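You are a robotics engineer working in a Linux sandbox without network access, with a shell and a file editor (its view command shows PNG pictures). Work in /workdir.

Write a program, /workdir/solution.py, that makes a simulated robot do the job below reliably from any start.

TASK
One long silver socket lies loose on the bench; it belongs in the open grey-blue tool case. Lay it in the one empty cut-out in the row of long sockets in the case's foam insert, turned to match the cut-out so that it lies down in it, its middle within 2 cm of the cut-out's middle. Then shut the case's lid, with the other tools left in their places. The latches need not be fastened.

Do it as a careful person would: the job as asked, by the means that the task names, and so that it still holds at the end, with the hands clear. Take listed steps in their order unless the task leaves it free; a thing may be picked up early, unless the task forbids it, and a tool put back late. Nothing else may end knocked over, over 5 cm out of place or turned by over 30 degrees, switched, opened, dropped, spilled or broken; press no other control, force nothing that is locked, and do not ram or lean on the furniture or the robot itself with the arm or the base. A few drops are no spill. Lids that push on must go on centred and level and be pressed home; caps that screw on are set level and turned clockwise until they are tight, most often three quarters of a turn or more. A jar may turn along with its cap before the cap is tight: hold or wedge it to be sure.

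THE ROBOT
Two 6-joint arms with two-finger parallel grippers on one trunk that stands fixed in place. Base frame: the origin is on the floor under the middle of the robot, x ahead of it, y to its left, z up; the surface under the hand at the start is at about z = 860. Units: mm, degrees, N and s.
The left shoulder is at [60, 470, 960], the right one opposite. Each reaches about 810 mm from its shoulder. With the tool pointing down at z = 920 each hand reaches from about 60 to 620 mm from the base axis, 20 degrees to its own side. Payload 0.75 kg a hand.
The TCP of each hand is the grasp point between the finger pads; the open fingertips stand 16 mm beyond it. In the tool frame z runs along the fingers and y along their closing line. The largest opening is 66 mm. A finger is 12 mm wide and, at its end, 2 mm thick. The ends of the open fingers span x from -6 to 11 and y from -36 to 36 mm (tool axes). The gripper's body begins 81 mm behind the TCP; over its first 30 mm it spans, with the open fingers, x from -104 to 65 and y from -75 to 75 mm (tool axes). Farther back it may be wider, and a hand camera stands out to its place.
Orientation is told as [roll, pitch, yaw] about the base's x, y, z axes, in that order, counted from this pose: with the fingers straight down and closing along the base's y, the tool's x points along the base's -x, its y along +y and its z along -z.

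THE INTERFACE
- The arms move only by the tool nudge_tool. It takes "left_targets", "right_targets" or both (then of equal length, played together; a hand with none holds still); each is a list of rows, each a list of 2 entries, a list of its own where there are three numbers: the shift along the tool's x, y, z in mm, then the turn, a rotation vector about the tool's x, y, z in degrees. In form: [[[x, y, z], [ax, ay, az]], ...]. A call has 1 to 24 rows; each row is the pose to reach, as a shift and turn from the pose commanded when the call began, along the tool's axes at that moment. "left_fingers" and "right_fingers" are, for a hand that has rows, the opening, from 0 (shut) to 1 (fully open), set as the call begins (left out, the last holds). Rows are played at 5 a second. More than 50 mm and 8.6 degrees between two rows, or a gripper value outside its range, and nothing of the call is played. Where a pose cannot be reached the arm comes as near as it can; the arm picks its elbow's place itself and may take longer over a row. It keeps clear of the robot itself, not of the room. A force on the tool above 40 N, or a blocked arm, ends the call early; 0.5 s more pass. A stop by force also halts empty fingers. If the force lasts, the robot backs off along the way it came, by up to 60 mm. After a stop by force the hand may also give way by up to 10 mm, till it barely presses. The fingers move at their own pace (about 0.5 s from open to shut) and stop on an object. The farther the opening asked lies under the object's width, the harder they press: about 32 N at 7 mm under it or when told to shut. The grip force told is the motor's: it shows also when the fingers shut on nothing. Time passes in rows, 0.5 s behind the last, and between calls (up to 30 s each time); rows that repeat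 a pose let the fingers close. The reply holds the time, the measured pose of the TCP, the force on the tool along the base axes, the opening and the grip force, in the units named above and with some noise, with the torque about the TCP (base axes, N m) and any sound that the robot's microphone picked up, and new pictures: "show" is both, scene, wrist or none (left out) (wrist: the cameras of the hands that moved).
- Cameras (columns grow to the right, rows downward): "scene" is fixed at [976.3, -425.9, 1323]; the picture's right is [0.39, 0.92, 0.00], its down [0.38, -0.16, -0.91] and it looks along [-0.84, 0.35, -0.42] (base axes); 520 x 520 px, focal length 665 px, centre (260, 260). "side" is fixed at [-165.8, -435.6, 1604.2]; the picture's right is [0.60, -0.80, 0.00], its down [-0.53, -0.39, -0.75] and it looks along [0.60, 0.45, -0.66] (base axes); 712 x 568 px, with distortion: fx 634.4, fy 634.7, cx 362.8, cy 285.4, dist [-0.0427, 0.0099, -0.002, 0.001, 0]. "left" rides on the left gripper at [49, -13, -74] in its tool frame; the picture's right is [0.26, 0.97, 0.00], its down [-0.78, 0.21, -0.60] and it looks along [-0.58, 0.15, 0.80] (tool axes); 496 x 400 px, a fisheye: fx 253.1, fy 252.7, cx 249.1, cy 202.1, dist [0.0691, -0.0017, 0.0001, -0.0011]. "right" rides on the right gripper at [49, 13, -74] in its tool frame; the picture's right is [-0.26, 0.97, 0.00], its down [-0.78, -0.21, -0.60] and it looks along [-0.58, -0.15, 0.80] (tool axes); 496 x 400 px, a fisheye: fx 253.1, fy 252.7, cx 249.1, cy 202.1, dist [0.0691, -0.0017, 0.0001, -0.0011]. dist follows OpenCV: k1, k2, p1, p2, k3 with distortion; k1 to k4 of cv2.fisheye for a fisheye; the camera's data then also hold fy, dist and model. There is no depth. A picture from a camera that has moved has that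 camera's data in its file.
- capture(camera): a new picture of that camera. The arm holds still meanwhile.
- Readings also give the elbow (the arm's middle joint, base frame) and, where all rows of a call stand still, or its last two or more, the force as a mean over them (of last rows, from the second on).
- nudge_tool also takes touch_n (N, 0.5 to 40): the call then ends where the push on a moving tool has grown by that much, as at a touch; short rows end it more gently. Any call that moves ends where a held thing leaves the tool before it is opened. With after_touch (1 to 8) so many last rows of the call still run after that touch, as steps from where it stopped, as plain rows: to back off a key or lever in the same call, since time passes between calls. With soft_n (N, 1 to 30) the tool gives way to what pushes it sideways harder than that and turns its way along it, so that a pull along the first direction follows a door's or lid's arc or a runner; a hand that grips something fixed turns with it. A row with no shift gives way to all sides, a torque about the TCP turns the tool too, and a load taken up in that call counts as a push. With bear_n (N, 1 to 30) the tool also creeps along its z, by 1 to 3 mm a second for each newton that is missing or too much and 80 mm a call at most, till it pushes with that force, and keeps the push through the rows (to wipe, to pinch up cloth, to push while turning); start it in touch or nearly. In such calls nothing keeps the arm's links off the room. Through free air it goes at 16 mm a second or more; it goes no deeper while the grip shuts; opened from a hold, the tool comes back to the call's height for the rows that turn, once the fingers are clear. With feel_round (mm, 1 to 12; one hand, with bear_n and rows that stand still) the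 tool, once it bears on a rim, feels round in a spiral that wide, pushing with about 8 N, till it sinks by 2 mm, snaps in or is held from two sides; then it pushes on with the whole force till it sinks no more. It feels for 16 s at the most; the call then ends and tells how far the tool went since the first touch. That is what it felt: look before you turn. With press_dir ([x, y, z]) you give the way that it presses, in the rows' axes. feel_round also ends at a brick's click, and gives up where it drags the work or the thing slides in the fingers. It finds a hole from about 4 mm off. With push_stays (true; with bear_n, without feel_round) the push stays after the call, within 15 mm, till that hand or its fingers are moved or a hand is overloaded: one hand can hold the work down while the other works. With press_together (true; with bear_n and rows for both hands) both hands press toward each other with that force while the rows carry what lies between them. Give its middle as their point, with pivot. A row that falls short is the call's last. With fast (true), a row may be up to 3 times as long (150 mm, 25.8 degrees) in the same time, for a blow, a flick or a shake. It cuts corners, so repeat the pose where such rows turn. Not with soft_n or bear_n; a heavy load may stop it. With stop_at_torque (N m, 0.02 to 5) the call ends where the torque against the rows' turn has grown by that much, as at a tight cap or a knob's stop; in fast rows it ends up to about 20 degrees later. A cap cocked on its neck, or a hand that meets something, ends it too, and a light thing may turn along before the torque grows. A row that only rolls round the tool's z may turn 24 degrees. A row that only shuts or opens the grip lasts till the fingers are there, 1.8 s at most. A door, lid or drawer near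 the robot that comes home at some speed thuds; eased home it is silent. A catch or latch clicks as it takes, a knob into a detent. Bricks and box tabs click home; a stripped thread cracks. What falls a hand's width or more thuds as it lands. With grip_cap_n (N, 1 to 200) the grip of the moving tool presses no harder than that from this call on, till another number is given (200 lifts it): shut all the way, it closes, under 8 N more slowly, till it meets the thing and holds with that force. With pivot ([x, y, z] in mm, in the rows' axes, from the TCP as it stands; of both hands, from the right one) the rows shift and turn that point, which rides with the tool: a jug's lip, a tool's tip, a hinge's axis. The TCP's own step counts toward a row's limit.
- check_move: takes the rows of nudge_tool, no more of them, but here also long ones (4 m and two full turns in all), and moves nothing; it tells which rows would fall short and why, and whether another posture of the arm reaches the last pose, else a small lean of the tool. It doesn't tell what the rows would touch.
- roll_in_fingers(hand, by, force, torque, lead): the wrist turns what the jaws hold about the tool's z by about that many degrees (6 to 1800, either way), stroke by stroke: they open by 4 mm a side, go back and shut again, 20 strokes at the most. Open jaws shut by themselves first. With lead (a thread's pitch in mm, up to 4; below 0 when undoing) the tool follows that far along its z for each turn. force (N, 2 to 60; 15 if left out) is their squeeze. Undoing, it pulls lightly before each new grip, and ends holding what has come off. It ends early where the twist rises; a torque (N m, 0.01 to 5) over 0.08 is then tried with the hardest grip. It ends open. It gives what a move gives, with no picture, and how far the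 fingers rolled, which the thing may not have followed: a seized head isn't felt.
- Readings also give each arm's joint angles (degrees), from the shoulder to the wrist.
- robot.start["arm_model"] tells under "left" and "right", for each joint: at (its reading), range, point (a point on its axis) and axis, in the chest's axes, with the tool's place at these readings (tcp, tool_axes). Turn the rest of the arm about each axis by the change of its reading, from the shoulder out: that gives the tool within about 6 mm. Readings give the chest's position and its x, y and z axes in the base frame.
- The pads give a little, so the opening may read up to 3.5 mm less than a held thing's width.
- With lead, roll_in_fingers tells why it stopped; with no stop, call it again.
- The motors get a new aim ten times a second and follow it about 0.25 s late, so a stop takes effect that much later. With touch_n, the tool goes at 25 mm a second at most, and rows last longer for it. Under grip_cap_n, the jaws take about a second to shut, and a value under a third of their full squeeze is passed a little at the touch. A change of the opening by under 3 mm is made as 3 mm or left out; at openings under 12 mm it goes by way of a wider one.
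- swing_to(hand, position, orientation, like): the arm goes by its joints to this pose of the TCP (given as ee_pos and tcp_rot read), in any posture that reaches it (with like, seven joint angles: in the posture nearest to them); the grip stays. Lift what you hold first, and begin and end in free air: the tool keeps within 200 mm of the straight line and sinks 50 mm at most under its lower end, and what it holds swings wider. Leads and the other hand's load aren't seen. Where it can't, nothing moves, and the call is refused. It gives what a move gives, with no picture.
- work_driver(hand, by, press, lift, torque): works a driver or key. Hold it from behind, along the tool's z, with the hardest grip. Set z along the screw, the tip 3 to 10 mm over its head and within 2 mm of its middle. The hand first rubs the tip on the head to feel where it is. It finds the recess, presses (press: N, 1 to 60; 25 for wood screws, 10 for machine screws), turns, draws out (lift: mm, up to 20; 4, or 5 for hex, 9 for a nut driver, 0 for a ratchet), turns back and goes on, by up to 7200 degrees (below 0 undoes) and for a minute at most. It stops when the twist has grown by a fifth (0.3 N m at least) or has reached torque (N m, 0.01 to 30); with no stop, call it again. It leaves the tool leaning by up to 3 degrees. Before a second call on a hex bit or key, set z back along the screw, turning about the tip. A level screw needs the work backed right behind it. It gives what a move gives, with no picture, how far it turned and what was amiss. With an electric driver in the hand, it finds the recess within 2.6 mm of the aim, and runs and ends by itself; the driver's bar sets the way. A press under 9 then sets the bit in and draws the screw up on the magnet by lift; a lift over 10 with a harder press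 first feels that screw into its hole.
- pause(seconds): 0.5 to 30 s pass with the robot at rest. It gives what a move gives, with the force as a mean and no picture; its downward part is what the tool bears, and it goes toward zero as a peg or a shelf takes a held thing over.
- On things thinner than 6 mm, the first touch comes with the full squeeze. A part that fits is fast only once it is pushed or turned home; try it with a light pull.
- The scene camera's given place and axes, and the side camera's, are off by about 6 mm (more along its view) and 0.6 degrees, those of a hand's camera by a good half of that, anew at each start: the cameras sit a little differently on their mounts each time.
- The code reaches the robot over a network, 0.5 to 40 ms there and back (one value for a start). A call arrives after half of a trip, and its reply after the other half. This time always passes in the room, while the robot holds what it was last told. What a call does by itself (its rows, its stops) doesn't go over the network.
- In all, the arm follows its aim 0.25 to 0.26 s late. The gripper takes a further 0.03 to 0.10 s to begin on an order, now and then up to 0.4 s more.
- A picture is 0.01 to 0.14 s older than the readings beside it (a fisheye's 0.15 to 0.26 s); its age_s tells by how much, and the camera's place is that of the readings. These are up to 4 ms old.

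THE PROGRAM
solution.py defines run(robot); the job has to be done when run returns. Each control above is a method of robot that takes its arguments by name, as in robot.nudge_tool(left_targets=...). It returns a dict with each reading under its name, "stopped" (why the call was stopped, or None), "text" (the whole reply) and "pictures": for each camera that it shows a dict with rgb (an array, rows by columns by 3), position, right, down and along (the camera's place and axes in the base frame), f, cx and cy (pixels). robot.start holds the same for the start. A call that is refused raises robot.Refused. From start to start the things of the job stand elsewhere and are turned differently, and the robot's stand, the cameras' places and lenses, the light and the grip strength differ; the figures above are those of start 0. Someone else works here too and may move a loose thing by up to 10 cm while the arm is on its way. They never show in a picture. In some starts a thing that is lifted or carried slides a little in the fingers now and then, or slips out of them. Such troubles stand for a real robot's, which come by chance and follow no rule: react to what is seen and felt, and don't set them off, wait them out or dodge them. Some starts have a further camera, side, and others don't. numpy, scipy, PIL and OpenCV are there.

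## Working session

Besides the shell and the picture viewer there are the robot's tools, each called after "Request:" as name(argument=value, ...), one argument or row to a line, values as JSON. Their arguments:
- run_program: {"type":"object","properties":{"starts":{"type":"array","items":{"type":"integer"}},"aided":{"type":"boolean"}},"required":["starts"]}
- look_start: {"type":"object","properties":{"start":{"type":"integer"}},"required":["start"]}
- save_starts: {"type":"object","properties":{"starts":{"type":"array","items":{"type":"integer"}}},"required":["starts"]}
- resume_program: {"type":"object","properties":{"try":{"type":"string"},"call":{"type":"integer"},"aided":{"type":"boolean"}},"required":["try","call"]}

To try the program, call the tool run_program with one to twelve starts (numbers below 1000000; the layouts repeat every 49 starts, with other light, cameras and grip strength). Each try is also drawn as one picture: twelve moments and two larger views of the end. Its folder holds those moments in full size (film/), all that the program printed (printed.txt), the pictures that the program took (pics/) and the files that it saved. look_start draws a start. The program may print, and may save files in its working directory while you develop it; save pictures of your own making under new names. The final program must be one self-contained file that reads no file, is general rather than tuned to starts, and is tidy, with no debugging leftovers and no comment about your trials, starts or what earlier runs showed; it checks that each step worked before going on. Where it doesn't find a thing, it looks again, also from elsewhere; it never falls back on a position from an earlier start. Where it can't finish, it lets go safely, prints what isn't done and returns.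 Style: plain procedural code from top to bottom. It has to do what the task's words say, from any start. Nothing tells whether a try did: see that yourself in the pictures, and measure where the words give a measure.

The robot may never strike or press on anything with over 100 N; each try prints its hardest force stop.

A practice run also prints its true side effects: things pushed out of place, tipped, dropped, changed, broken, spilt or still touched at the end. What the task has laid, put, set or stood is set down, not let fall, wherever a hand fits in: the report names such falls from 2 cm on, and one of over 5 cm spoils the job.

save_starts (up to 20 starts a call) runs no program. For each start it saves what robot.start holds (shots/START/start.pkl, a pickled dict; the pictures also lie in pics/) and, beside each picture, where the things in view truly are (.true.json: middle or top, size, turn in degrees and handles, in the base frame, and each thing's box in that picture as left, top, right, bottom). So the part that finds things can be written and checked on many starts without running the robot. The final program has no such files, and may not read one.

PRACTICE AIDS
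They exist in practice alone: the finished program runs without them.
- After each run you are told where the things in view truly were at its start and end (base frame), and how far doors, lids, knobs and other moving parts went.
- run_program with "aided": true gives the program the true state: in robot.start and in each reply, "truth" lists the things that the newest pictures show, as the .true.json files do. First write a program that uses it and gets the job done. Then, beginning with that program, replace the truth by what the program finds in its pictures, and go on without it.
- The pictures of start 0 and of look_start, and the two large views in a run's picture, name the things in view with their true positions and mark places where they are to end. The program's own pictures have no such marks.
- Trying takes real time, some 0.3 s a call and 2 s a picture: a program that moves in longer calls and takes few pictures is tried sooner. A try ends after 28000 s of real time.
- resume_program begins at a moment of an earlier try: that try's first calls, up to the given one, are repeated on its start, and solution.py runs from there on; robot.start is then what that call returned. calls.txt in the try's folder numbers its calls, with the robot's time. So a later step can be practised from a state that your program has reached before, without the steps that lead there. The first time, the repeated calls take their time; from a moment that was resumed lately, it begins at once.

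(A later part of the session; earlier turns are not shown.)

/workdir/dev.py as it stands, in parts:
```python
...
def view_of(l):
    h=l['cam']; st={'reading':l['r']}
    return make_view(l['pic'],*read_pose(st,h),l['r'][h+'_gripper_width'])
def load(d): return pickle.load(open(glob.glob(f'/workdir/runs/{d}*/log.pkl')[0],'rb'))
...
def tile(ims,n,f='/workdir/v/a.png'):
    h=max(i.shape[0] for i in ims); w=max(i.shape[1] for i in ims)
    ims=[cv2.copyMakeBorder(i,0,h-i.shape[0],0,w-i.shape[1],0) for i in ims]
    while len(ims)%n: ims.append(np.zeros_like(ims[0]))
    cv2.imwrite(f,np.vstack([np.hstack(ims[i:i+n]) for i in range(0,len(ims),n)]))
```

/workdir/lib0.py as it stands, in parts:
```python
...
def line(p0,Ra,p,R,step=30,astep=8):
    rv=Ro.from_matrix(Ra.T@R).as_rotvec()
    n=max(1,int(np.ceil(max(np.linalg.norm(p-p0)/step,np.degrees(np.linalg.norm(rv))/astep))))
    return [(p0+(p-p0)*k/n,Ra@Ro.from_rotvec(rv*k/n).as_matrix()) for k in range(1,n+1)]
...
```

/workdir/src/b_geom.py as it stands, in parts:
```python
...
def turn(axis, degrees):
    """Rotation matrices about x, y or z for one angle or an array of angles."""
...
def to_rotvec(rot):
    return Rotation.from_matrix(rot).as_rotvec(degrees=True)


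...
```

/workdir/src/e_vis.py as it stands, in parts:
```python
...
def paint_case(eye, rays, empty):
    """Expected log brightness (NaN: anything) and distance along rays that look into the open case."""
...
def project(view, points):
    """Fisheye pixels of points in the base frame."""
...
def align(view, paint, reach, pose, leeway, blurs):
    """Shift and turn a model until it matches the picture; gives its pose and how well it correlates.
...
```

```bash
cd /workdir && cat src/d_plan.py src/e_vis.py src/dbg.py dev.py t1.py
```

```text
# ---------------------------------------------------------------- keeping clear of the case

HAND_POINTS = np.vstack([
    lattice([-28, 0, 28], np.linspace(-76, 76, 7), [-105, -80]),
    lattice([-115, -85, -55], [-25, 25], [-140, -92]),
    lattice([45, 65], [-22, 0, 22], [-90, -65]),
    lattice([-32, 32], [-32, 32], [-130, -165, -200, -225])])
FINGER_POINTS = np.array([[x * wide, y * thick, z] for wide, thick, z in
                          ((27, 22, -62), (27, 22, -42), (18, 14, -20), (8, 3, TIP))
                          for x in (-1, 1) for y in (-1, 1)], float)


def to_case(case, points):
    return (points - case["origin"]) @ turn("z", case["yaw"])


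def from_case(case, points):
    return points @ turn("z", case["yaw"]).T + case["origin"]


def case_distance(case, lid, points):
    """Distances of points from the case's base, and from its lid with the latches."""
    local = to_case(case, points)
    on_lid = (local - HINGE) @ turn("x", -lid)
    shell = box_distance(on_lid, [-CASE_HALF[0], -LID_LENGTH, 0], [CASE_HALF[0], 0, LID_DEPTH])
    latches = box_distance(on_lid, [-58, -LID_LENGTH - 20, 0], [58, -LID_LENGTH, LID_DEPTH])
    return box_distance(local, [*-CASE_HALF, 0], [*CASE_HALF, RIM_Z + 4]), np.minimum(shell, latches)


def clearance(state, hand, joints, width=30.0, fingers_low=False):
    """The least distance of hand and forearm from the case and the bench, for an array of postures.

    With fingers_low the fingers are at work on the bench or the foam, so only the lid counts for them.
    """
    position, rot, elbow = forward(hand, joints)
    fingers = FINGER_POINTS + np.sign(FINGER_POINTS) * [0, width / 2, 0]
    points = np.vstack([fingers, HAND_POINTS]) @ np.swapaxes(rot, -1, -2) + position[..., None, :]
    forearm = np.linspace(elbow, position - WRIST_TO_TCP * rot[..., 2], 10, axis=-2)
    points = np.concatenate([points, forearm], -2)
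    radius = np.where(np.arange(points.shape[-2]) >= points.shape[-2] - 10, 30.0, 0.0)
    base, lid = case_distance(state["case"], state["lid"], points)
    below = np.minimum(base, points[..., 2] - BENCH_Z) + 10
    if fingers_low:
        below[..., :len(fingers)] = np.inf
    return (np.minimum(below, lid) - radius).min(-1)


def way_is_clear(state, hand, start, goal, width):
    """True if the straight joint move keeps a good distance, or at least as much as its ends have."""
    count = 3 + int((np.abs(goal - start) * [9, 9, 7, 3, 3, 2]).max() / 12)
    distance = clearance(state, hand, np.linspace(start, goal, count), width)
    steps = np.arange(count)
    needed = np.minimum(32.0, np.minimum(distance[0] - 3 + steps, distance[-1] - 3 + steps[::-1]))
    return bool((distance >= needed).all())


def retreats(state, hand, joints, width):
    """Postures above or beside this one that a straight joint move reaches, each with a cost."""
    position, rot, _ = forward(hand, joints)
    inward = unit((SHOULDER[hand] - position) * [1, 1, 0])
    across = np.cross(UP, inward)
    found = [(0.0, joints)]
    for rise, back, aside in lattice([0, 40, 80, 130, 180, 230], [0, 70, 150], [0, -70, 70]):
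        for lean in (0, 10, 20, 35):
            via = inverse(hand, position + rise * UP + back * inward + aside * across,
                          from_rotvec(lean * across) @ rot)
            via[5] = joints[5] + wrap(via[5] - joints[5])
            via[5] = np.clip(via[5], JOINT_LOW[5], JOINT_HIGH[5])
            if in_range(via) and (rise or back or aside):
                if clearance(state, hand, via, width) > 32 and way_is_clear(state, hand, joints, via, width):
                    found.append((rise + 0.3 * (back + abs(aside)), via))
                break
    return found


def travel(state, hand, goal, step=35.0):
    """Go to a posture round or over the case, as low as that is possible."""
    start, width = read_joints(state, hand), opening(state, hand)
    if way_is_clear(state, hand, start, goal, width):
        return follow(state, hand, [goal], step)
    pairs = itertools.product(retreats(state, hand, start, width), retreats(state, hand, goal, width))
    for (_, first), (_, second) in sorted(pairs, key=lambda pair: pair[0][0] + pair[1][0]):
        if way_is_clear(state, hand, first, second, width):
            return follow(state, hand, [first, second, goal], step)
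    return False


# ---------------------------------------------------------------- what the things look like

SLOT_X = 26.5 * (np.arange(8) - 3.5)
SLOT_Y, SLOT_LENGTH = -20.4, 51.2
SLOT_RADII = np.array([8.8, 8.2, 7.6, 7.0, 6.5, 6.0, 6.0, 6.0])
TOOL_CUTOUTS = [(-101.0, 15.3, 8.5, 22.2), (-101.5, 52.0, 26.3, 49.4), (56.4, 103.0, 31.2, 46.6)]
CHROME, FOAM, FLOOR, SHADE, WALL, RIM, GRIP, COLLAR = 0.65, 0.0, -0.3, -0.5, -0.15, 0.35, -0.1, 0.7
TOOL_RODS = [((-43.0, 15.4, 12.0), 114.0, 3.0, CHROME), ((-96.0, 37.0, 17.0), 8.0, 10.0, COLLAR),
             ((-57.0, 37.0, 17.0), 70.0, 10.8, GRIP), ((-16.0, 37.0, 17.0), 12.0, 8.0, COLLAR),
             ((20.0, 37.0, 17.0), 60.0, 3.5, CHROME), ((79.0, 38.9, 12.0), 42.0, 5.5, 0.3)]


def hit_rod(eye, rays, middle, axis, length, radius):
    """Distances along the rays to a cylinder (inf where they miss), and whether they meet an end face."""
    offset = eye - middle
    start, along = offset @ axis, rays @ axis + 1e-9
    square, half = 1 - along ** 2 + 1e-9, rays @ offset - along * start
    root = half ** 2 - square * (offset @ offset - start ** 2 - radius ** 2)
    side_in, side_out = [(-half + sign * np.sqrt(np.maximum(root, 0))) / square for sign in (-1, 1)]
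    end_in, end_out = [(sign * np.sign(along) * length / 2 - start) / along for sign in (-1, 1)]
    enter = np.maximum(side_in, end_in)
    met = (root > 0) & (enter < np.minimum(side_out, end_out)) & (enter > 0)
    return np.where(met, enter, np.inf), end_in > side_in


def at_height(eye, rays, height):
    """Distances along the rays to a level plane, and the points there."""
    distance = (height - eye[2]) / np.minimum(rays[..., 2], -1e-3)
    return distance, eye + rays * distance[..., None]


def outside_case(points):
    """Signed distance from the case's rounded outline."""
    return box_distance(points[..., :2], 13.0 - CASE_HALF, CASE_HALF - 13.0) - 13.0


def paint_case(eye, rays, empty):
    """Expected log brightness (NaN: anything) and distance along rays that look into the open case."""
    to_rim, on_rim = at_height(eye, rays, RIM_Z)
    to_foam, on_foam = at_height(eye, rays, FOAM_Z)
    on_floor = at_height(eye, rays, FLOOR_Z)[1]
    edge = outside_case(on_rim)
    inside = edge < -1.2
    value = np.where(inside & (outside_case(on_foam) < -1.2), FOAM, WALL)
    value[(edge > 0) & (outside_case(at_height(eye, rays, 3.0)[1]) > 0)] = FOAM
    value[(edge <= 0) & ~inside] = RIM
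    distance = np.where(inside, to_foam, to_rim)
    limit = to_foam.copy()
    slots = [(x - r - 0.6, x + r + 0.6, SLOT_Y - SLOT_LENGTH / 2, SLOT_Y + SLOT_LENGTH / 2)
             for x, r in zip(SLOT_X, SLOT_RADII)]
    for left, right, front, back in slots + TOOL_CUTOUTS:
        top, bottom = [(p[:, 0] > left) & (p[:, 0] < right) & (p[:, 1] > front) & (p[:, 1] < back)
                       for p in (on_foam, on_floor)]
        value[inside & top] = np.where(bottom, FLOOR, SHADE)[inside & top]
        limit[top] = np.inf
    limit[~inside] = to_rim[~inside]
    x_axis, y_axis = np.eye(3)[:2]
    rods = [((x, SLOT_Y, FLOOR_Z + r), SOCKET_LENGTH, r, CHROME, y_axis)
            for slot, (x, r) in enumerate(zip(SLOT_X, SLOT_RADII)) if slot != empty]
    for middle, length, radius, shade, axis in rods + [rod + (x_axis,) for rod in TOOL_RODS]:
        to_rod, on_end = hit_rod(eye, rays, np.array(middle), axis, length, radius)
        seen = to_rod < limit
        value[seen] = np.where(on_end & (shade == CHROME), FOAM, shade)[seen]
        limit[seen] = distance[seen] = to_rod[seen]
    for x in (-48.0, 48.0):
        to_catch = hit_rod(eye, rays, np.array([x, -58.5, 19.0]), x_axis, 12.0, 2.0)[0]
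        seen = (to_catch < np.inf) & (edge > 0) & (eye[1] < -40)
        value[seen], distance[seen] = CHROME, to_catch[seen]
    value[(edge > 7) | (on_rim[:, 1] > CASE_HALF[1] - 2)] = np.nan
    return value, distance


def paint_socket(eye, rays):
    """The same for a socket that lies along x at the origin, before something dark."""
    axis = np.array([1.0, 0.0, 0.0])
    distance, on_end = hit_rod(eye, rays, np.zeros(3), axis, SOCKET_LENGTH, SOCKET_RADIUS)
    around = hit_rod(eye, rays, np.zeros(3), axis, SOCKET_LENGTH + 24, SOCKET_RADIUS + 10)[0]
    met = distance < np.inf
    value = np.where(met, np.where(on_end, 0.25, CHROME), np.where(around < np.inf, FOAM, np.nan))
    return value, np.where(met, distance, np.linalg.norm(eye))


# ---------------------------------------------------------------- pictures

def project(view, points):
    """Fisheye pixels of points in the base frame."""
    local = (points - view["eye"]) @ view["axes"]
    radius = np.hypot(local[..., 0], local[..., 1]) + 1e-9
    angle = np.arctan2(radius, local[..., 2])
    spread = angle * np.polyval([*view["dist"][::-1], 1.0], np.minimum(angle, 1.5) ** 2) / radius
    return local[..., :2] * spread[..., None] * view["focal"] + view["centre"]


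def outline_mask(view, points, margin):
    """The pixels that the convex hull of some points covers."""
    pairs = np.array(list(itertools.combinations(points, 2)))
    pixels = project(view, np.linspace(pairs[:, 0], pairs[:, 1], 7)).round().astype(np.int32)
    mask = np.zeros(view["grey"].shape, np.uint8)
    hull = cv2.convexHull(pixels.reshape(-1, 2))
    cv2.fillConvexPoly(mask, hull, 1)
    cv2.polylines(mask, [hull], True, 1, 2 * margin + 1)
    return mask > 0


def make_view(picture, position, rot, width):
    """A hand camera's picture with its rays and the pixels that the fingers leave free."""
    left, _, right = np.linalg.svd(np.array([picture["right"], picture["down"], picture["along"]], float).T)
    view = {"eye": np.array(picture["position"], float), "axes": left @ right, "dist": np.array(picture["dist"]),
            "focal": np.array([picture["f"], picture["fy"]]), "centre": np.array([picture["cx"], picture["cy"]]),
            "grey": np.log(picture["rgb"].mean(-1).astype(np.float32) + 6), "tcp": position, "rot": rot}
    height, breadth = view["grey"].shape
    flat = (np.dstack(np.meshgrid(np.arange(breadth), np.arange(height))) - view["centre"]) / view["focal"]
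    radius = np.linalg.norm(flat, axis=-1) + 1e-9
    angles = np.linspace(0, 1.5, 300)
    angle = np.interp(radius, angles * np.polyval([*view["dist"][::-1], 1.0], angles ** 2), angles)
    view["rays"] = np.dstack([flat * (np.sin(angle) / radius)[..., None], np.cos(angle)])
    view["free"] = radius < 1.1
    finger = FINGER_POINTS + np.sign(FINGER_POINTS) * [0, width / 2, 0]
    for side in (-1, 1):
        outer = finger[finger[:, 1] * side > 0]
        inner = outer * [1, 0, 1] + [0, side * width / 2, 0]
        view["free"] &= ~outline_mask(view, np.vstack([outer, inner]) @ rot.T + position, 8)
    return view


def band_pass(image, weight, sigma):
    """Detail of about that size, from the weighted pixels alone."""
    def blur(size):
        return cv2.GaussianBlur(image * weight, (0, 0), size) / (cv2.GaussianBlur(weight, (0, 0), size) + 1e-4)
    return blur(sigma) - blur(3 * sigma + 2)


def align(view, paint, reach, pose, leeway, blurs):
    """Shift and turn a model until it matches the picture; gives its pose and how well it correlates.

    The model lies within reach of its origin. leeway tells how far it may plausibly shift along and
    turn about its own axes; blurs are the sizes of detail to match, from coarse to fine.
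    """
    origin, rot = pose
    moved, score = np.zeros(6), 0.0
    for blur in blurs:
        eye = (view["eye"] - origin) @ rot
        rays = view["rays"] @ (view["axes"].T @ rot)
        near = view["free"] & (eye @ eye - np.minimum(rays @ eye, 0) ** 2 < reach ** 2)
        model, distance = np.full(near.shape, np.nan, np.float32), np.zeros(near.shape)
        model[near], distance[near] = paint(eye, rays[near])
        known = ~np.isnan(model)
        if known.sum() < 150:
            return pose, 0.0
        left, top, breadth, height = cv2.boundingRect(known.astype(np.uint8))
        box = np.s_[top:top + height, left:left + breadth]
        known, model = known[box], np.nan_to_num(model[box])
        weight = known.astype(np.float32)
        points = eye + rays[box][known] * distance[box][known][:, None]
        sigma = max(1.0, blur * view["focal"][0] / np.median(distance[box][known]))
        expected = band_pass(model, weight, sigma)
        slope = np.stack(np.gradient(expected)[::-1], -1)[known]
        expected = expected[known]
        pixels = project(view, points @ rot.T + origin)
        nudges = [points + 0.1 * axis for axis in np.eye(3)] + [points @ turn(axis, 0.1).T for axis in "xyz"]
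        jacobian = np.stack([((project(view, nudged @ rot.T + origin) - pixels) * slope).sum(-1) / 0.1
                             for nudged in nudges], -1)
        where = np.zeros(known.shape + (2,), np.float32)
        for _ in range(5):
            where[known] = project(view, points @ rot.T + origin)
            seen = cv2.remap(view["grey"], where, None, cv2.INTER_LINEAR, borderMode=cv2.BORDER_REPLICATE)
            level = np.median(seen[known & (model < 0.1)] if (model[known] < 0.1).any() else seen)
            seen = band_pass(np.clip(seen - level, -0.6, 0.8).astype(np.float32), weight, sigma)[known]
            score = seen @ expected / np.sqrt((seen @ seen) * (expected @ expected) + 1e-9)
            error = seen / max(seen @ expected / (expected @ expected + 1e-9), 0.4) - expected
            noise = 1.5 * np.median(np.abs(error)) + 0.01
            trust = 1 / (1 + (error / (3 * noise)) ** 2) / (noise ** 2 * 40 * sigma ** 2)
            step = -np.linalg.solve((jacobian.T * trust) @ jacobian + np.diag(np.power(leeway, -2.0)),
                                    (jacobian.T * trust) @ error + moved / np.square(leeway))
            moved += step
            origin, rot = origin + rot @ step[:3], rot @ from_rotvec(step[3:])
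    return (origin, rot), float(score)


import pickle
LOG=[]
np.set_printoptions(precision=1,suppress=True,linewidth=200)
def things(r): return {x['name']:x for x in r.get('truth',[])}
def dsnap(state,cam,tag=''):
    r=state['robot'].capture(camera=cam)
    LOG.append(dict(tag=tag,cam=cam,pic=r['pictures'][cam],truth=things(r),r={k:v for k,v in state['reading'].items() if k not in('pictures','truth')}))
    return r
def dsave(state): pickle.dump(dict(start=state['robot'].start,log=LOG),open('log.pkl','wb'))
import glob,pickle,sys,time
src=''.join(open(f).read() for f in sorted(glob.glob('/workdir/src/[a-z]_*.py')))
exec(src)
np.set_printoptions(precision=1,suppress=True,linewidth=220)
def view_of(l):
    h=l['cam']; st={'reading':l['r']}
    return make_view(l['pic'],*read_pose(st,h),l['r'][h+'_gripper_width'])
def load(d): return pickle.load(open(glob.glob(f'/workdir/runs/{d}*/log.pkl')[0],'rb'))
def overlay(l,view,paint,pose,sc=1.5,rows=260):
    origin,rot=pose; eye=(view['eye']-origin)@rot
    rays=cv2.resize(view['rays'],None,fx=sc,fy=sc)@(view['axes'].T@rot)
    m=paint(eye,unit(rays.reshape(-1,3)))[0].reshape(rays.shape[:2]); m=np.nan_to_num(m,nan=0)
    e=(np.abs(np.diff(m,axis=0,append=0))+np.abs(np.diff(m,axis=1,append=0)))>0.01
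    im=cv2.resize((255*(l['pic']['rgb'][:,:,::-1]/255.)**0.7).astype(np.uint8),None,fx=sc,fy=sc,interpolation=cv2.INTER_CUBIC)
    fr=cv2.resize(view['free'].astype(np.uint8),im.shape[1::-1],interpolation=cv2.INTER_NEAREST)
    im[e&(fr>0)]=(im[e&(fr>0)]*.5+np.array([0,0,255])*.5).astype(np.uint8)
    cs,_=cv2.findContours(fr,cv2.RETR_LIST,cv2.CHAIN_APPROX_NONE); cv2.drawContours(im,cs,-1,(0,255,0),1)
    return im[:int(rows*sc)]
def tile(ims,n,f='/workdir/v/a.png'):
    h=max(i.shape[0] for i in ims); w=max(i.shape[1] for i in ims)
    ims=[cv2.copyMakeBorder(i,0,h-i.shape[0],0,w-i.shape[1],0) for i in ims]
    while len(ims)%n: ims.append(np.zeros_like(ims[0]))
    cv2.imwrite(f,np.vstack([np.hstack(ims[i:i+n]) for i in range(0,len(ims),n)]))
from dev import *
ims=[]
for d in ('005_start5','005_start7'):
    D=load(d); c={x['name']:x for x in D['start']['truth']}['tool case']
    o=np.array([*c['centre'][:2],860.]); R=turn('z',c['yaw'])
    for i,l in enumerate(D['log']):
        t=time.time(); v=view_of(l); paint=lambda e,r:paint_case(e,r,3)
        pose,sc=align(v,paint,135,(o,R),[30,30,30,6,6,6],(8,5,3,1.5,.8))
        E=R@pose[1].T; tcp=E@(v['tcp']-pose[0])+o
        print(d[-1],i,l['cam'],'%.2f'%sc,'rot',to_rotvec(E),'tool',to_rotvec(E)@v['rot'],'dp',tcp-v['tcp'],'dptool',(tcp-v['tcp'])@v['rot'],inverse(l['cam'],v['tcp'],v['rot']).round(),'%.1fs'%(time.time()-t))
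        if (d[-1],i) in (('5',1),('5',4),('5',13),('7',0),('7',2),('7',3)): ims.append(overlay(l,v,paint,pose,1.3,400))
tile(ims,3)
```

```bash
cd /workdir && cat exp4.py && cat > t2.py <<'E'
from dev import *
for s in (1,9,16,21,30):
    D=load(f'006_start{s}')
    print(s,[(l['tag'],l['cam'][0]) for l in D['log']])
D=load('006_start9')
ims=[(255*(l['pic']['rgb'][:,:,::-1]/255.)**0.7).astype(np.uint8) for l in D['log']]
tile(ims[:12],4)
E
python t2.py
```

```text
def run(robot):
    state=new_state(robot)
    T=things(robot.start)
    c=T['tool case']; state['case']={'origin':np.array([*c['centre'][:2],860.]),'yaw':c['yaw']}
    case=state['case']
    park={h:inverse(h,np.array([300,SHOULDER[h][1]*.9,1130]),tool_down(180)) for h in HANDS}
    for h in HANDS: swing(state,h,park[h])
    rng=np.random.default_rng(int(abs(case['yaw'])))
    slot=from_case(case,np.array([-13.25,-20.4,14]))
    S=np.array(T['10 mm deep socket']['centre'])
    for h in HANDS:
        sg=1 if h=='left' else -1
        for x,y,pitch in ((250,230,25),(250,40,25)):
            R=tool_down(180,pitch,-sg*(25 if y<100 else 0))
            p=np.array([x,sg*y,1120.]); q=inverse(h,p,R)
            print(h,in_range(q),travel(state,h,q)); dsnap(state,h,'survey')
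        for target,tag,N in ((S,'socket',4),(slot,'case',6)):
          n=0
          for i in range(1500):
            dist=rng.choice([45,60,80,110])
            if tag=='case': R=tool_down(case['yaw']+rng.choice([90,-90])+rng.normal()*4,rng.uniform(-30,30),rng.normal()*3)
            else: R=tool_down(rng.choice([0,90,180,-90])+rng.normal()*4,rng.uniform(-35,35),rng.normal()*2)
            p=target-9*R[:,2]+UP*dist+rng.normal(size=3)*[1,1,0]*4
            q=inverse(h,p,R)
            if not in_range(q) or clearance(state,h,q,66)<33: continue
            if not travel(state,h,q): print('travel failed',state['reading']['stopped'])
            dsnap(state,h,tag); n+=1
            if n>=N: break
        travel(state,h,park[h])
    dsave(state)
1 [('survey', 'l'), ('survey', 'l'), ('socket', 'l'), ('socket', 'l'), ('socket', 'l'), ('socket', 'l'), ('survey', 'r'), ('survey', 'r'), ('socket', 'r'), ('socket', 'r'), ('socket', 'r'), ('socket', 'r'), ('case', 'r'), ('case', 'r'), ('case', 'r'), ('case', 'r'), ('case', 'r'), ('case', 'r')]
9 [('survey', 'l'), ('survey', 'l'), ('socket', 'l'), ('socket', 'l'), ('socket', 'l'), ('socket', 'l'), ('survey', 'r'), ('survey', 'r'), ('socket', 'r'), ('socket', 'r'), ('socket', 'r'), ('socket', 'r'), ('case', 'r'), ('case', 'r'), ('case', 'r'), ('case', 'r'), ('case', 'r'), ('case', 'r')]
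16 [('survey', 'l'), ('survey', 'l'), ('socket', 'l'), ('socket', 'l'), ('socket', 'l'), ('socket', 'l'), ('survey', 'r'), ('survey', 'r'), ('socket', 'r'), ('socket', 'r'), ('socket', 'r'), ('socket', 'r'), ('case', 'r'), ('case', 'r'), ('case', 'r'), ('case', 'r'), ('case', 'r'), ('case', 'r')]
21 [('survey', 'l'), ('survey', 'l'), ('socket', 'l'), ('socket', 'l'), ('socket', 'l'), ('socket', 'l'), ('survey', 'r'), ('survey', 'r'), ('socket', 'r'), ('socket', 'r'), ('socket', 'r'), ('socket', 'r'), ('case', 'r'), ('case', 'r'), ('case', 'r'), ('case', 'r'), ('case', 'r'), ('case', 'r')]
30 [('survey', 'l'), ('survey', 'l'), ('socket', 'l'), ('socket', 'l'), ('socket', 'l'), ('socket', 'l'), ('survey', 'r'), ('survey', 'r'), ('case', 'r'), ('case', 'r'), ('case', 'r'), ('case', 'r'), ('case', 'r'), ('case', 'r')]
```

View /workdir/v/a.png

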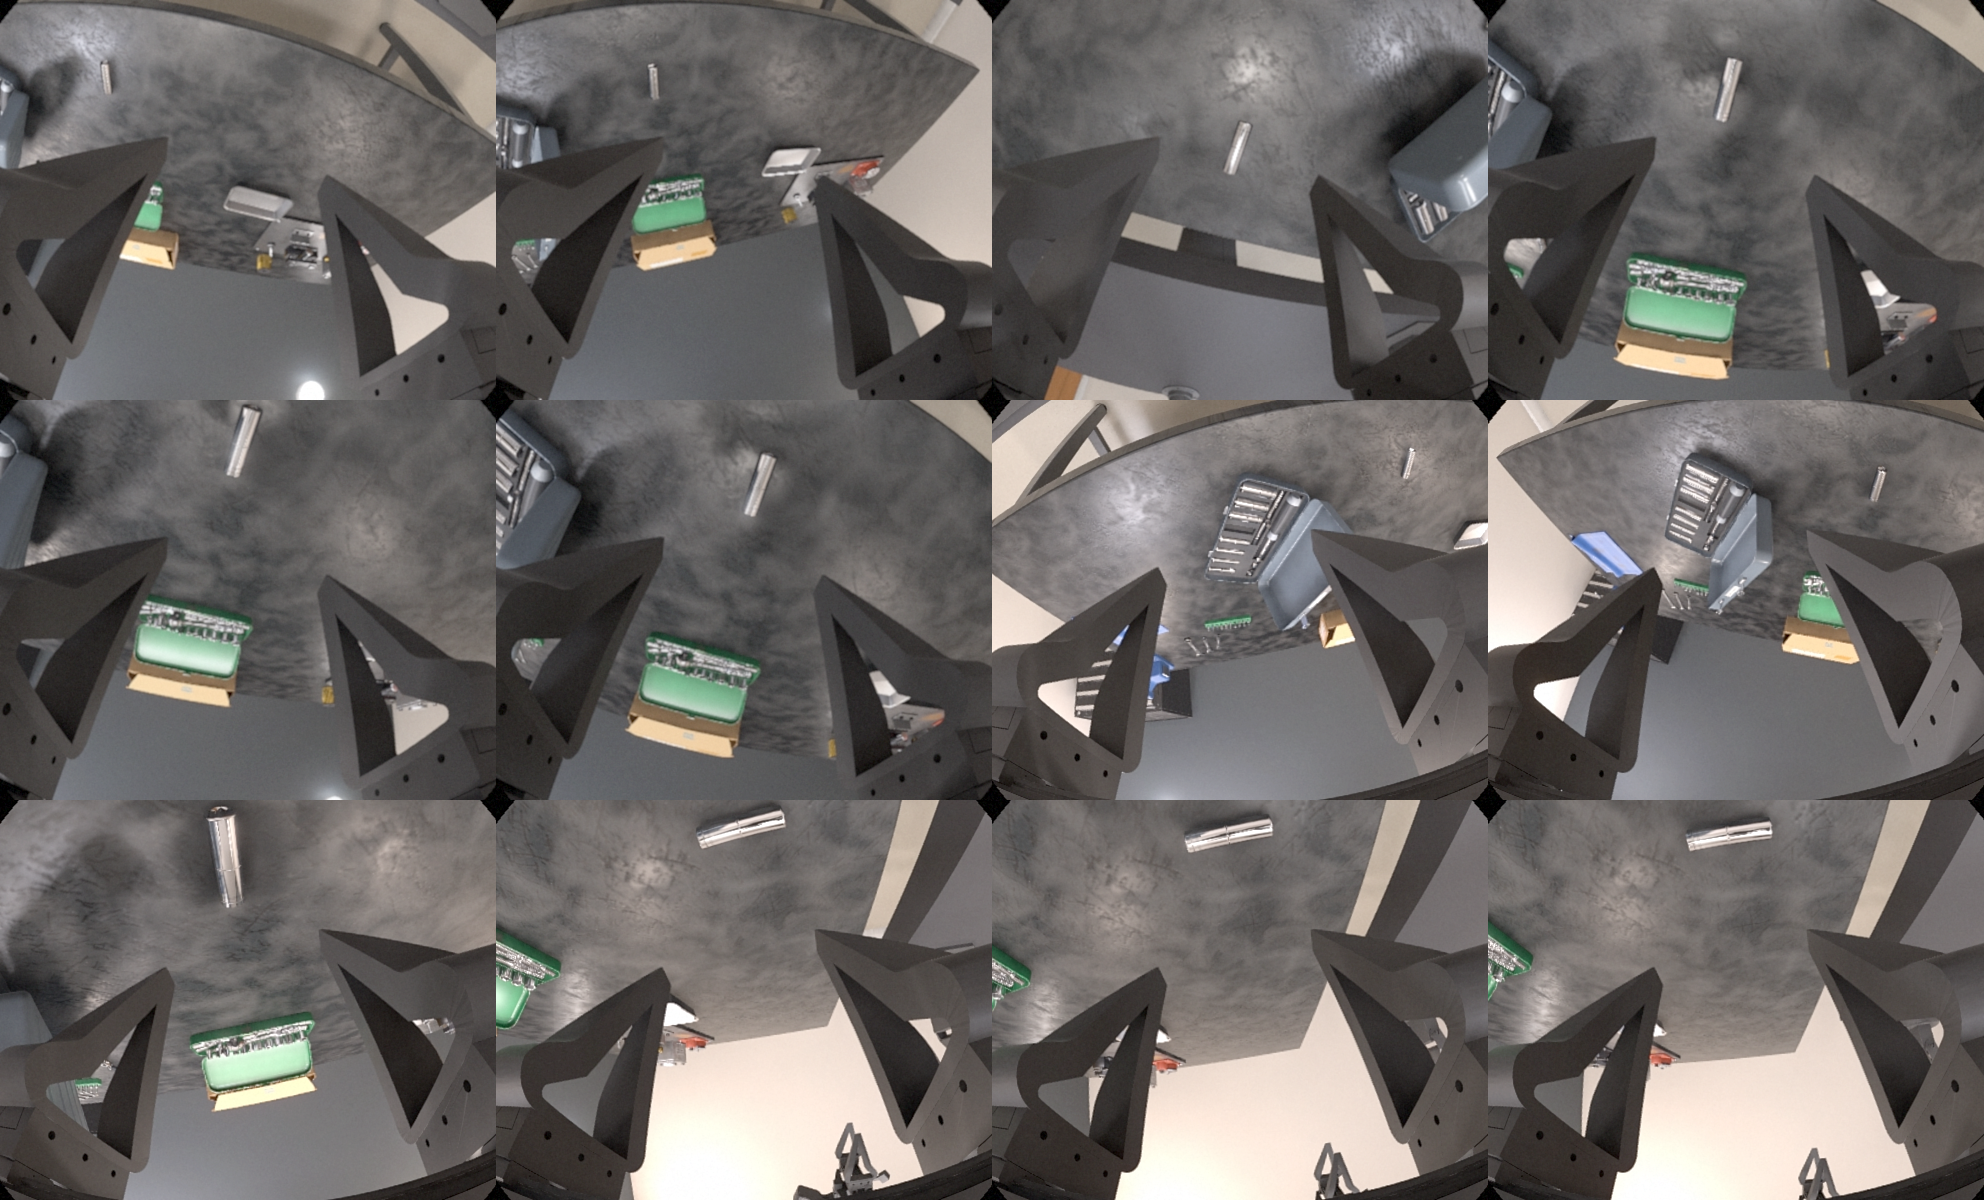

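```bash
cd /workdir && cat > t2.py <<'E'
from dev import *
ims=[]
for s in (1,16,21,30):
    D=load(f'006_start{s}')
    ims+=[(255*(l['pic']['rgb'][:300,:,::-1]/255.)**0.7).astype(np.uint8) for l in D['log'] if l['tag']=='survey']
tile(ims,4)
E
python t2.py
```

```text
(no output)
```

View /workdir/v/a.png

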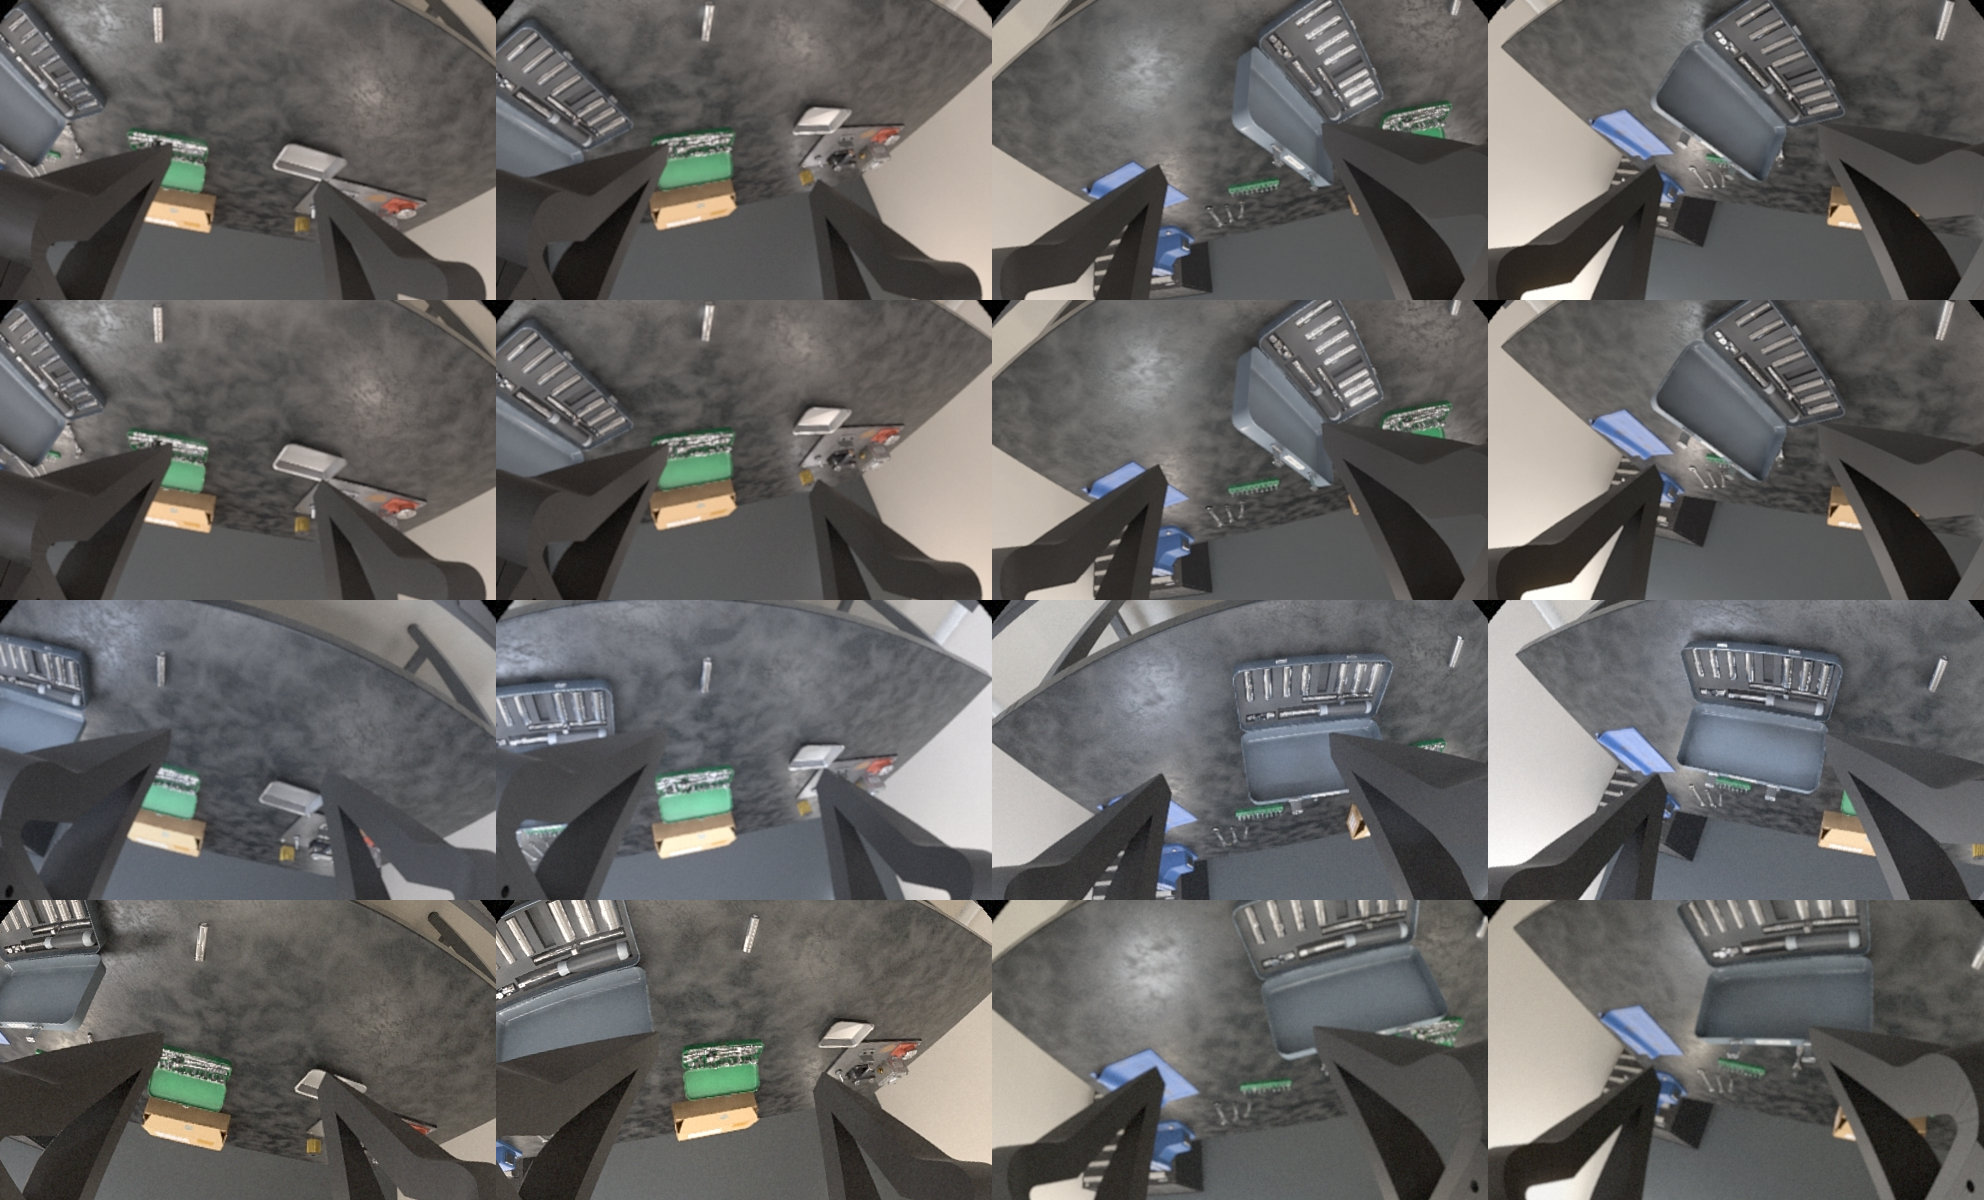

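```bash
cd /workdir && cat > t3.py <<'E'
from dev import *
out=[]
for d in ('005_start5','005_start7','006_start1','006_start9','006_start16','006_start21','006_start30'):
    D=pickle.load(open(f'runs/{d}/log.pkl','rb')); c={x['name']:x for x in D['start']['truth']}['tool case']
    o=np.array([*c['centre'][:2],860.]); R=turn('z',c['yaw'])
    for i,l in enumerate(D['log']):
        if l.get('tag','') not in ('','case'): continue
        v=view_of(l); paint=lambda e,r:paint_case(e,r,3)
        pose,sc=align(v,paint,135,(o,R),[30,30,30,6,6,6],(8,5,3,1.5,.8))
        E=R@pose[1].T; tcp=E@(v['tcp']-pose[0])+o
        eye=(v['eye']-pose[0])@pose[1]
        if d[2]=='6': print(d[9:],i,l['cam'][0],'%.2f'%sc,'rot',to_rotvec(E),'dp',tcp-v['tcp'],'eye',eye.round())
        out.append((d,i,pose,sc))
pickle.dump(out,open('fits.pkl','wb'))
E
python t3.py
```

```text
1 12 r 0.64 rot [ 3.2 -1.   1.7] dp [-2.5 -9.7 -5.6] eye [ 21. -10. 218.]
1 13 r 0.40 rot [-0.2 -1.  -0.1] dp [2.2 4.2 1.9] eye [-19. -94. 132.]
1 14 r 0.57 rot [2.7 2.5 2.2] dp [ 5.5  0.4 -1. ] eye [-14. -43. 219.]
1 15 r 0.54 rot [ 4.2 -0.4  1.9] dp [-3.2 -8.9 -6.1] eye [ 17.  -6. 182.]
1 16 r 0.62 rot [1.7 0.1 2. ] dp [-0.2 -6.  -4.4] eye [ 19. -30. 214.]
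1 17 r 0.56 rot [2.8 1.3 1.7] dp [-0.5 -5.8 -3.3] eye [ 13.  12. 154.]
9 12 r 0.40 rot [ 4.9 -0.9  1.1] dp [-5.  -6.4  9.8] eye [-19. -92. 133.]
9 13 r 0.52 rot [2.8 2.6 2.3] dp [-1.3  3.3  6.2] eye [-17. -38. 226.]
9 14 r 0.58 rot [ 4.8 -2.6  0.4] dp [ 1.9 -8.3  7.4] eye [ 16. -13. 183.]
9 15 r 0.52 rot [0.9 2.1 1.9] dp [5.8 7.6 3.7] eye [  6.  60. 193.]
9 16 r 0.48 rot [ 3.7 -1.9  0.5] dp [-5.3 -6.1 12.3] eye [ -9. -95. 200.]
9 17 r 0.41 rot [ 3.6 -1.9  0.5] dp [-3.4 -7.6 12.6] eye [ -11. -105.  165.]
16 12 r 0.57 rot [-5.  -5.4 -2.4] dp [-3.   9.9 -4.6] eye [  5.  11. 158.]
16 13 r 0.58 rot [-5.7 -5.1 -2.3] dp [-3.3 10.5 -3.9] eye [ -7.  19. 155.]
16 14 r 0.53 rot [-3.4 -6.5 -2.1] dp [-8.1  3.3 -4.4] eye [-15. -67. 211.]
16 15 r 0.49 rot [-4.8 -8.2 -1.6] dp [-10.9   6.2  -6.3] eye [ -3. -73. 206.]
16 16 r 0.51 rot [-5.6 -4.6 -2. ] dp [-2.4 14.  -0.6] eye [ 19.  -1. 163.]
16 17 r 0.49 rot [-4.9 -7.5 -1.7] dp [-7.7  7.8 -2.3] eye [-19. -92. 173.]
21 12 r 0.66 rot [ 0.5  0.9 -0.7] dp [ 0.6 -2.1 -2.9] eye [ -3.  41. 163.]
21 13 r 0.68 rot [ 0.1 -0.6 -0.5] dp [-2.4 -2.2 -3.8] eye [  3.  24. 218.]
21 14 r 0.61 rot [ 0.8 -3.4 -0.2] dp [-9.2 -8.3 -2.5] eye [-25. -86. 197.]
21 15 r 0.55 rot [ 0.5 -2.7 -0.5] dp [-5.6 -7.7 -3.9] eye [-12. -94. 186.]
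21 16 r 0.50 rot [-0.2 -1.3 -0.9] dp [ 1.2 -7.6 -5. ] eye [-17. -91. 129.]
21 17 r 0.55 rot [ 0.5  0.7 -0.4] dp [ 1.4 -7.3 -2.8] eye [-12. -35. 215.]
30 8 r 0.61 rot [-2.1  1.3  1.5] dp [10.6 -2.8  1.7] eye [  5.  76. 201.]
30 9 r 0.68 rot [ 2.5 -3.2  2.6] dp [ 0.4 -8.4  1.7] eye [  1.  14. 203.]
30 10 r 0.71 rot [-0.9 -5.5  2.4] dp [-4.8 -2.9  3.4] eye [ 11.  -6. 231.]
30 11 r 0.64 rot [ 0.8 -6.3  2.4] dp [-5.6 -3.7  2.2] eye [-20. -61. 220.]
30 12 r 0.63 rot [ 0.2 -6.   2.7] dp [-4.5  0.4  5.8] eye [-27. -83. 170.]
30 13 r 0.58 rot [-1.7 -4.   2.6] dp [-0.5 -2.8  2.3] eye [ 15.  30. 170.]
```

```bash
cd /workdir && cat > t4.py <<'E'
from dev import *
fits=pickle.load(open('fits.pkl','rb')); L={}
S=6
u,v=np.meshgrid(np.arange(-125,125,1/S),np.arange(70,-70,-1/S))
ims=[]
for z in (14,23):
  acc=0;w=0
  for d,i,pose,sc in fits:
    if d not in L: L[d]=pickle.load(open(f'runs/{d}/log.pkl','rb'))
    l=L[d]['log'][i]; vw=view_of(l)
    px=project(vw,np.dstack([u,v,0*u+z])@pose[1].T+pose[0]).astype(np.float32)
    g=cv2.remap(vw['grey'],px,None,cv2.INTER_CUBIC); f=cv2.remap(vw['free'].astype(np.float32),px,None,cv2.INTER_LINEAR)
    m=(f>.99)&(np.abs(u)<110)&(np.abs(v)<55)
    g=g-np.median(g[m]); acc=acc+g*f; w=w+f
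  a=acc/np.maximum(w,1e-3); im=np.clip((a+.6)/1.5*255,0,255).astype(np.uint8); im=cv2.cvtColor(im,cv2.COLOR_GRAY2BGR)
  for x in range(-120,121,10): cv2.line(im,(int((x+125)*S),0),(int((x+125)*S),12),(0,0,255)); cv2.putText(im,str(x),(int((x+125)*S)-10,25),0,.35,(0,255,255))
  for y in range(-60,61,10): cv2.line(im,(0,int((70-y)*S)),(12,int((70-y)*S)),(0,0,255)); cv2.putText(im,str(y),(14,int((70-y)*S)+4),0,.35,(0,255,255))
  ims.append(im)
tile(ims,1)
E
python t4.py
```

```text
(no output)
```

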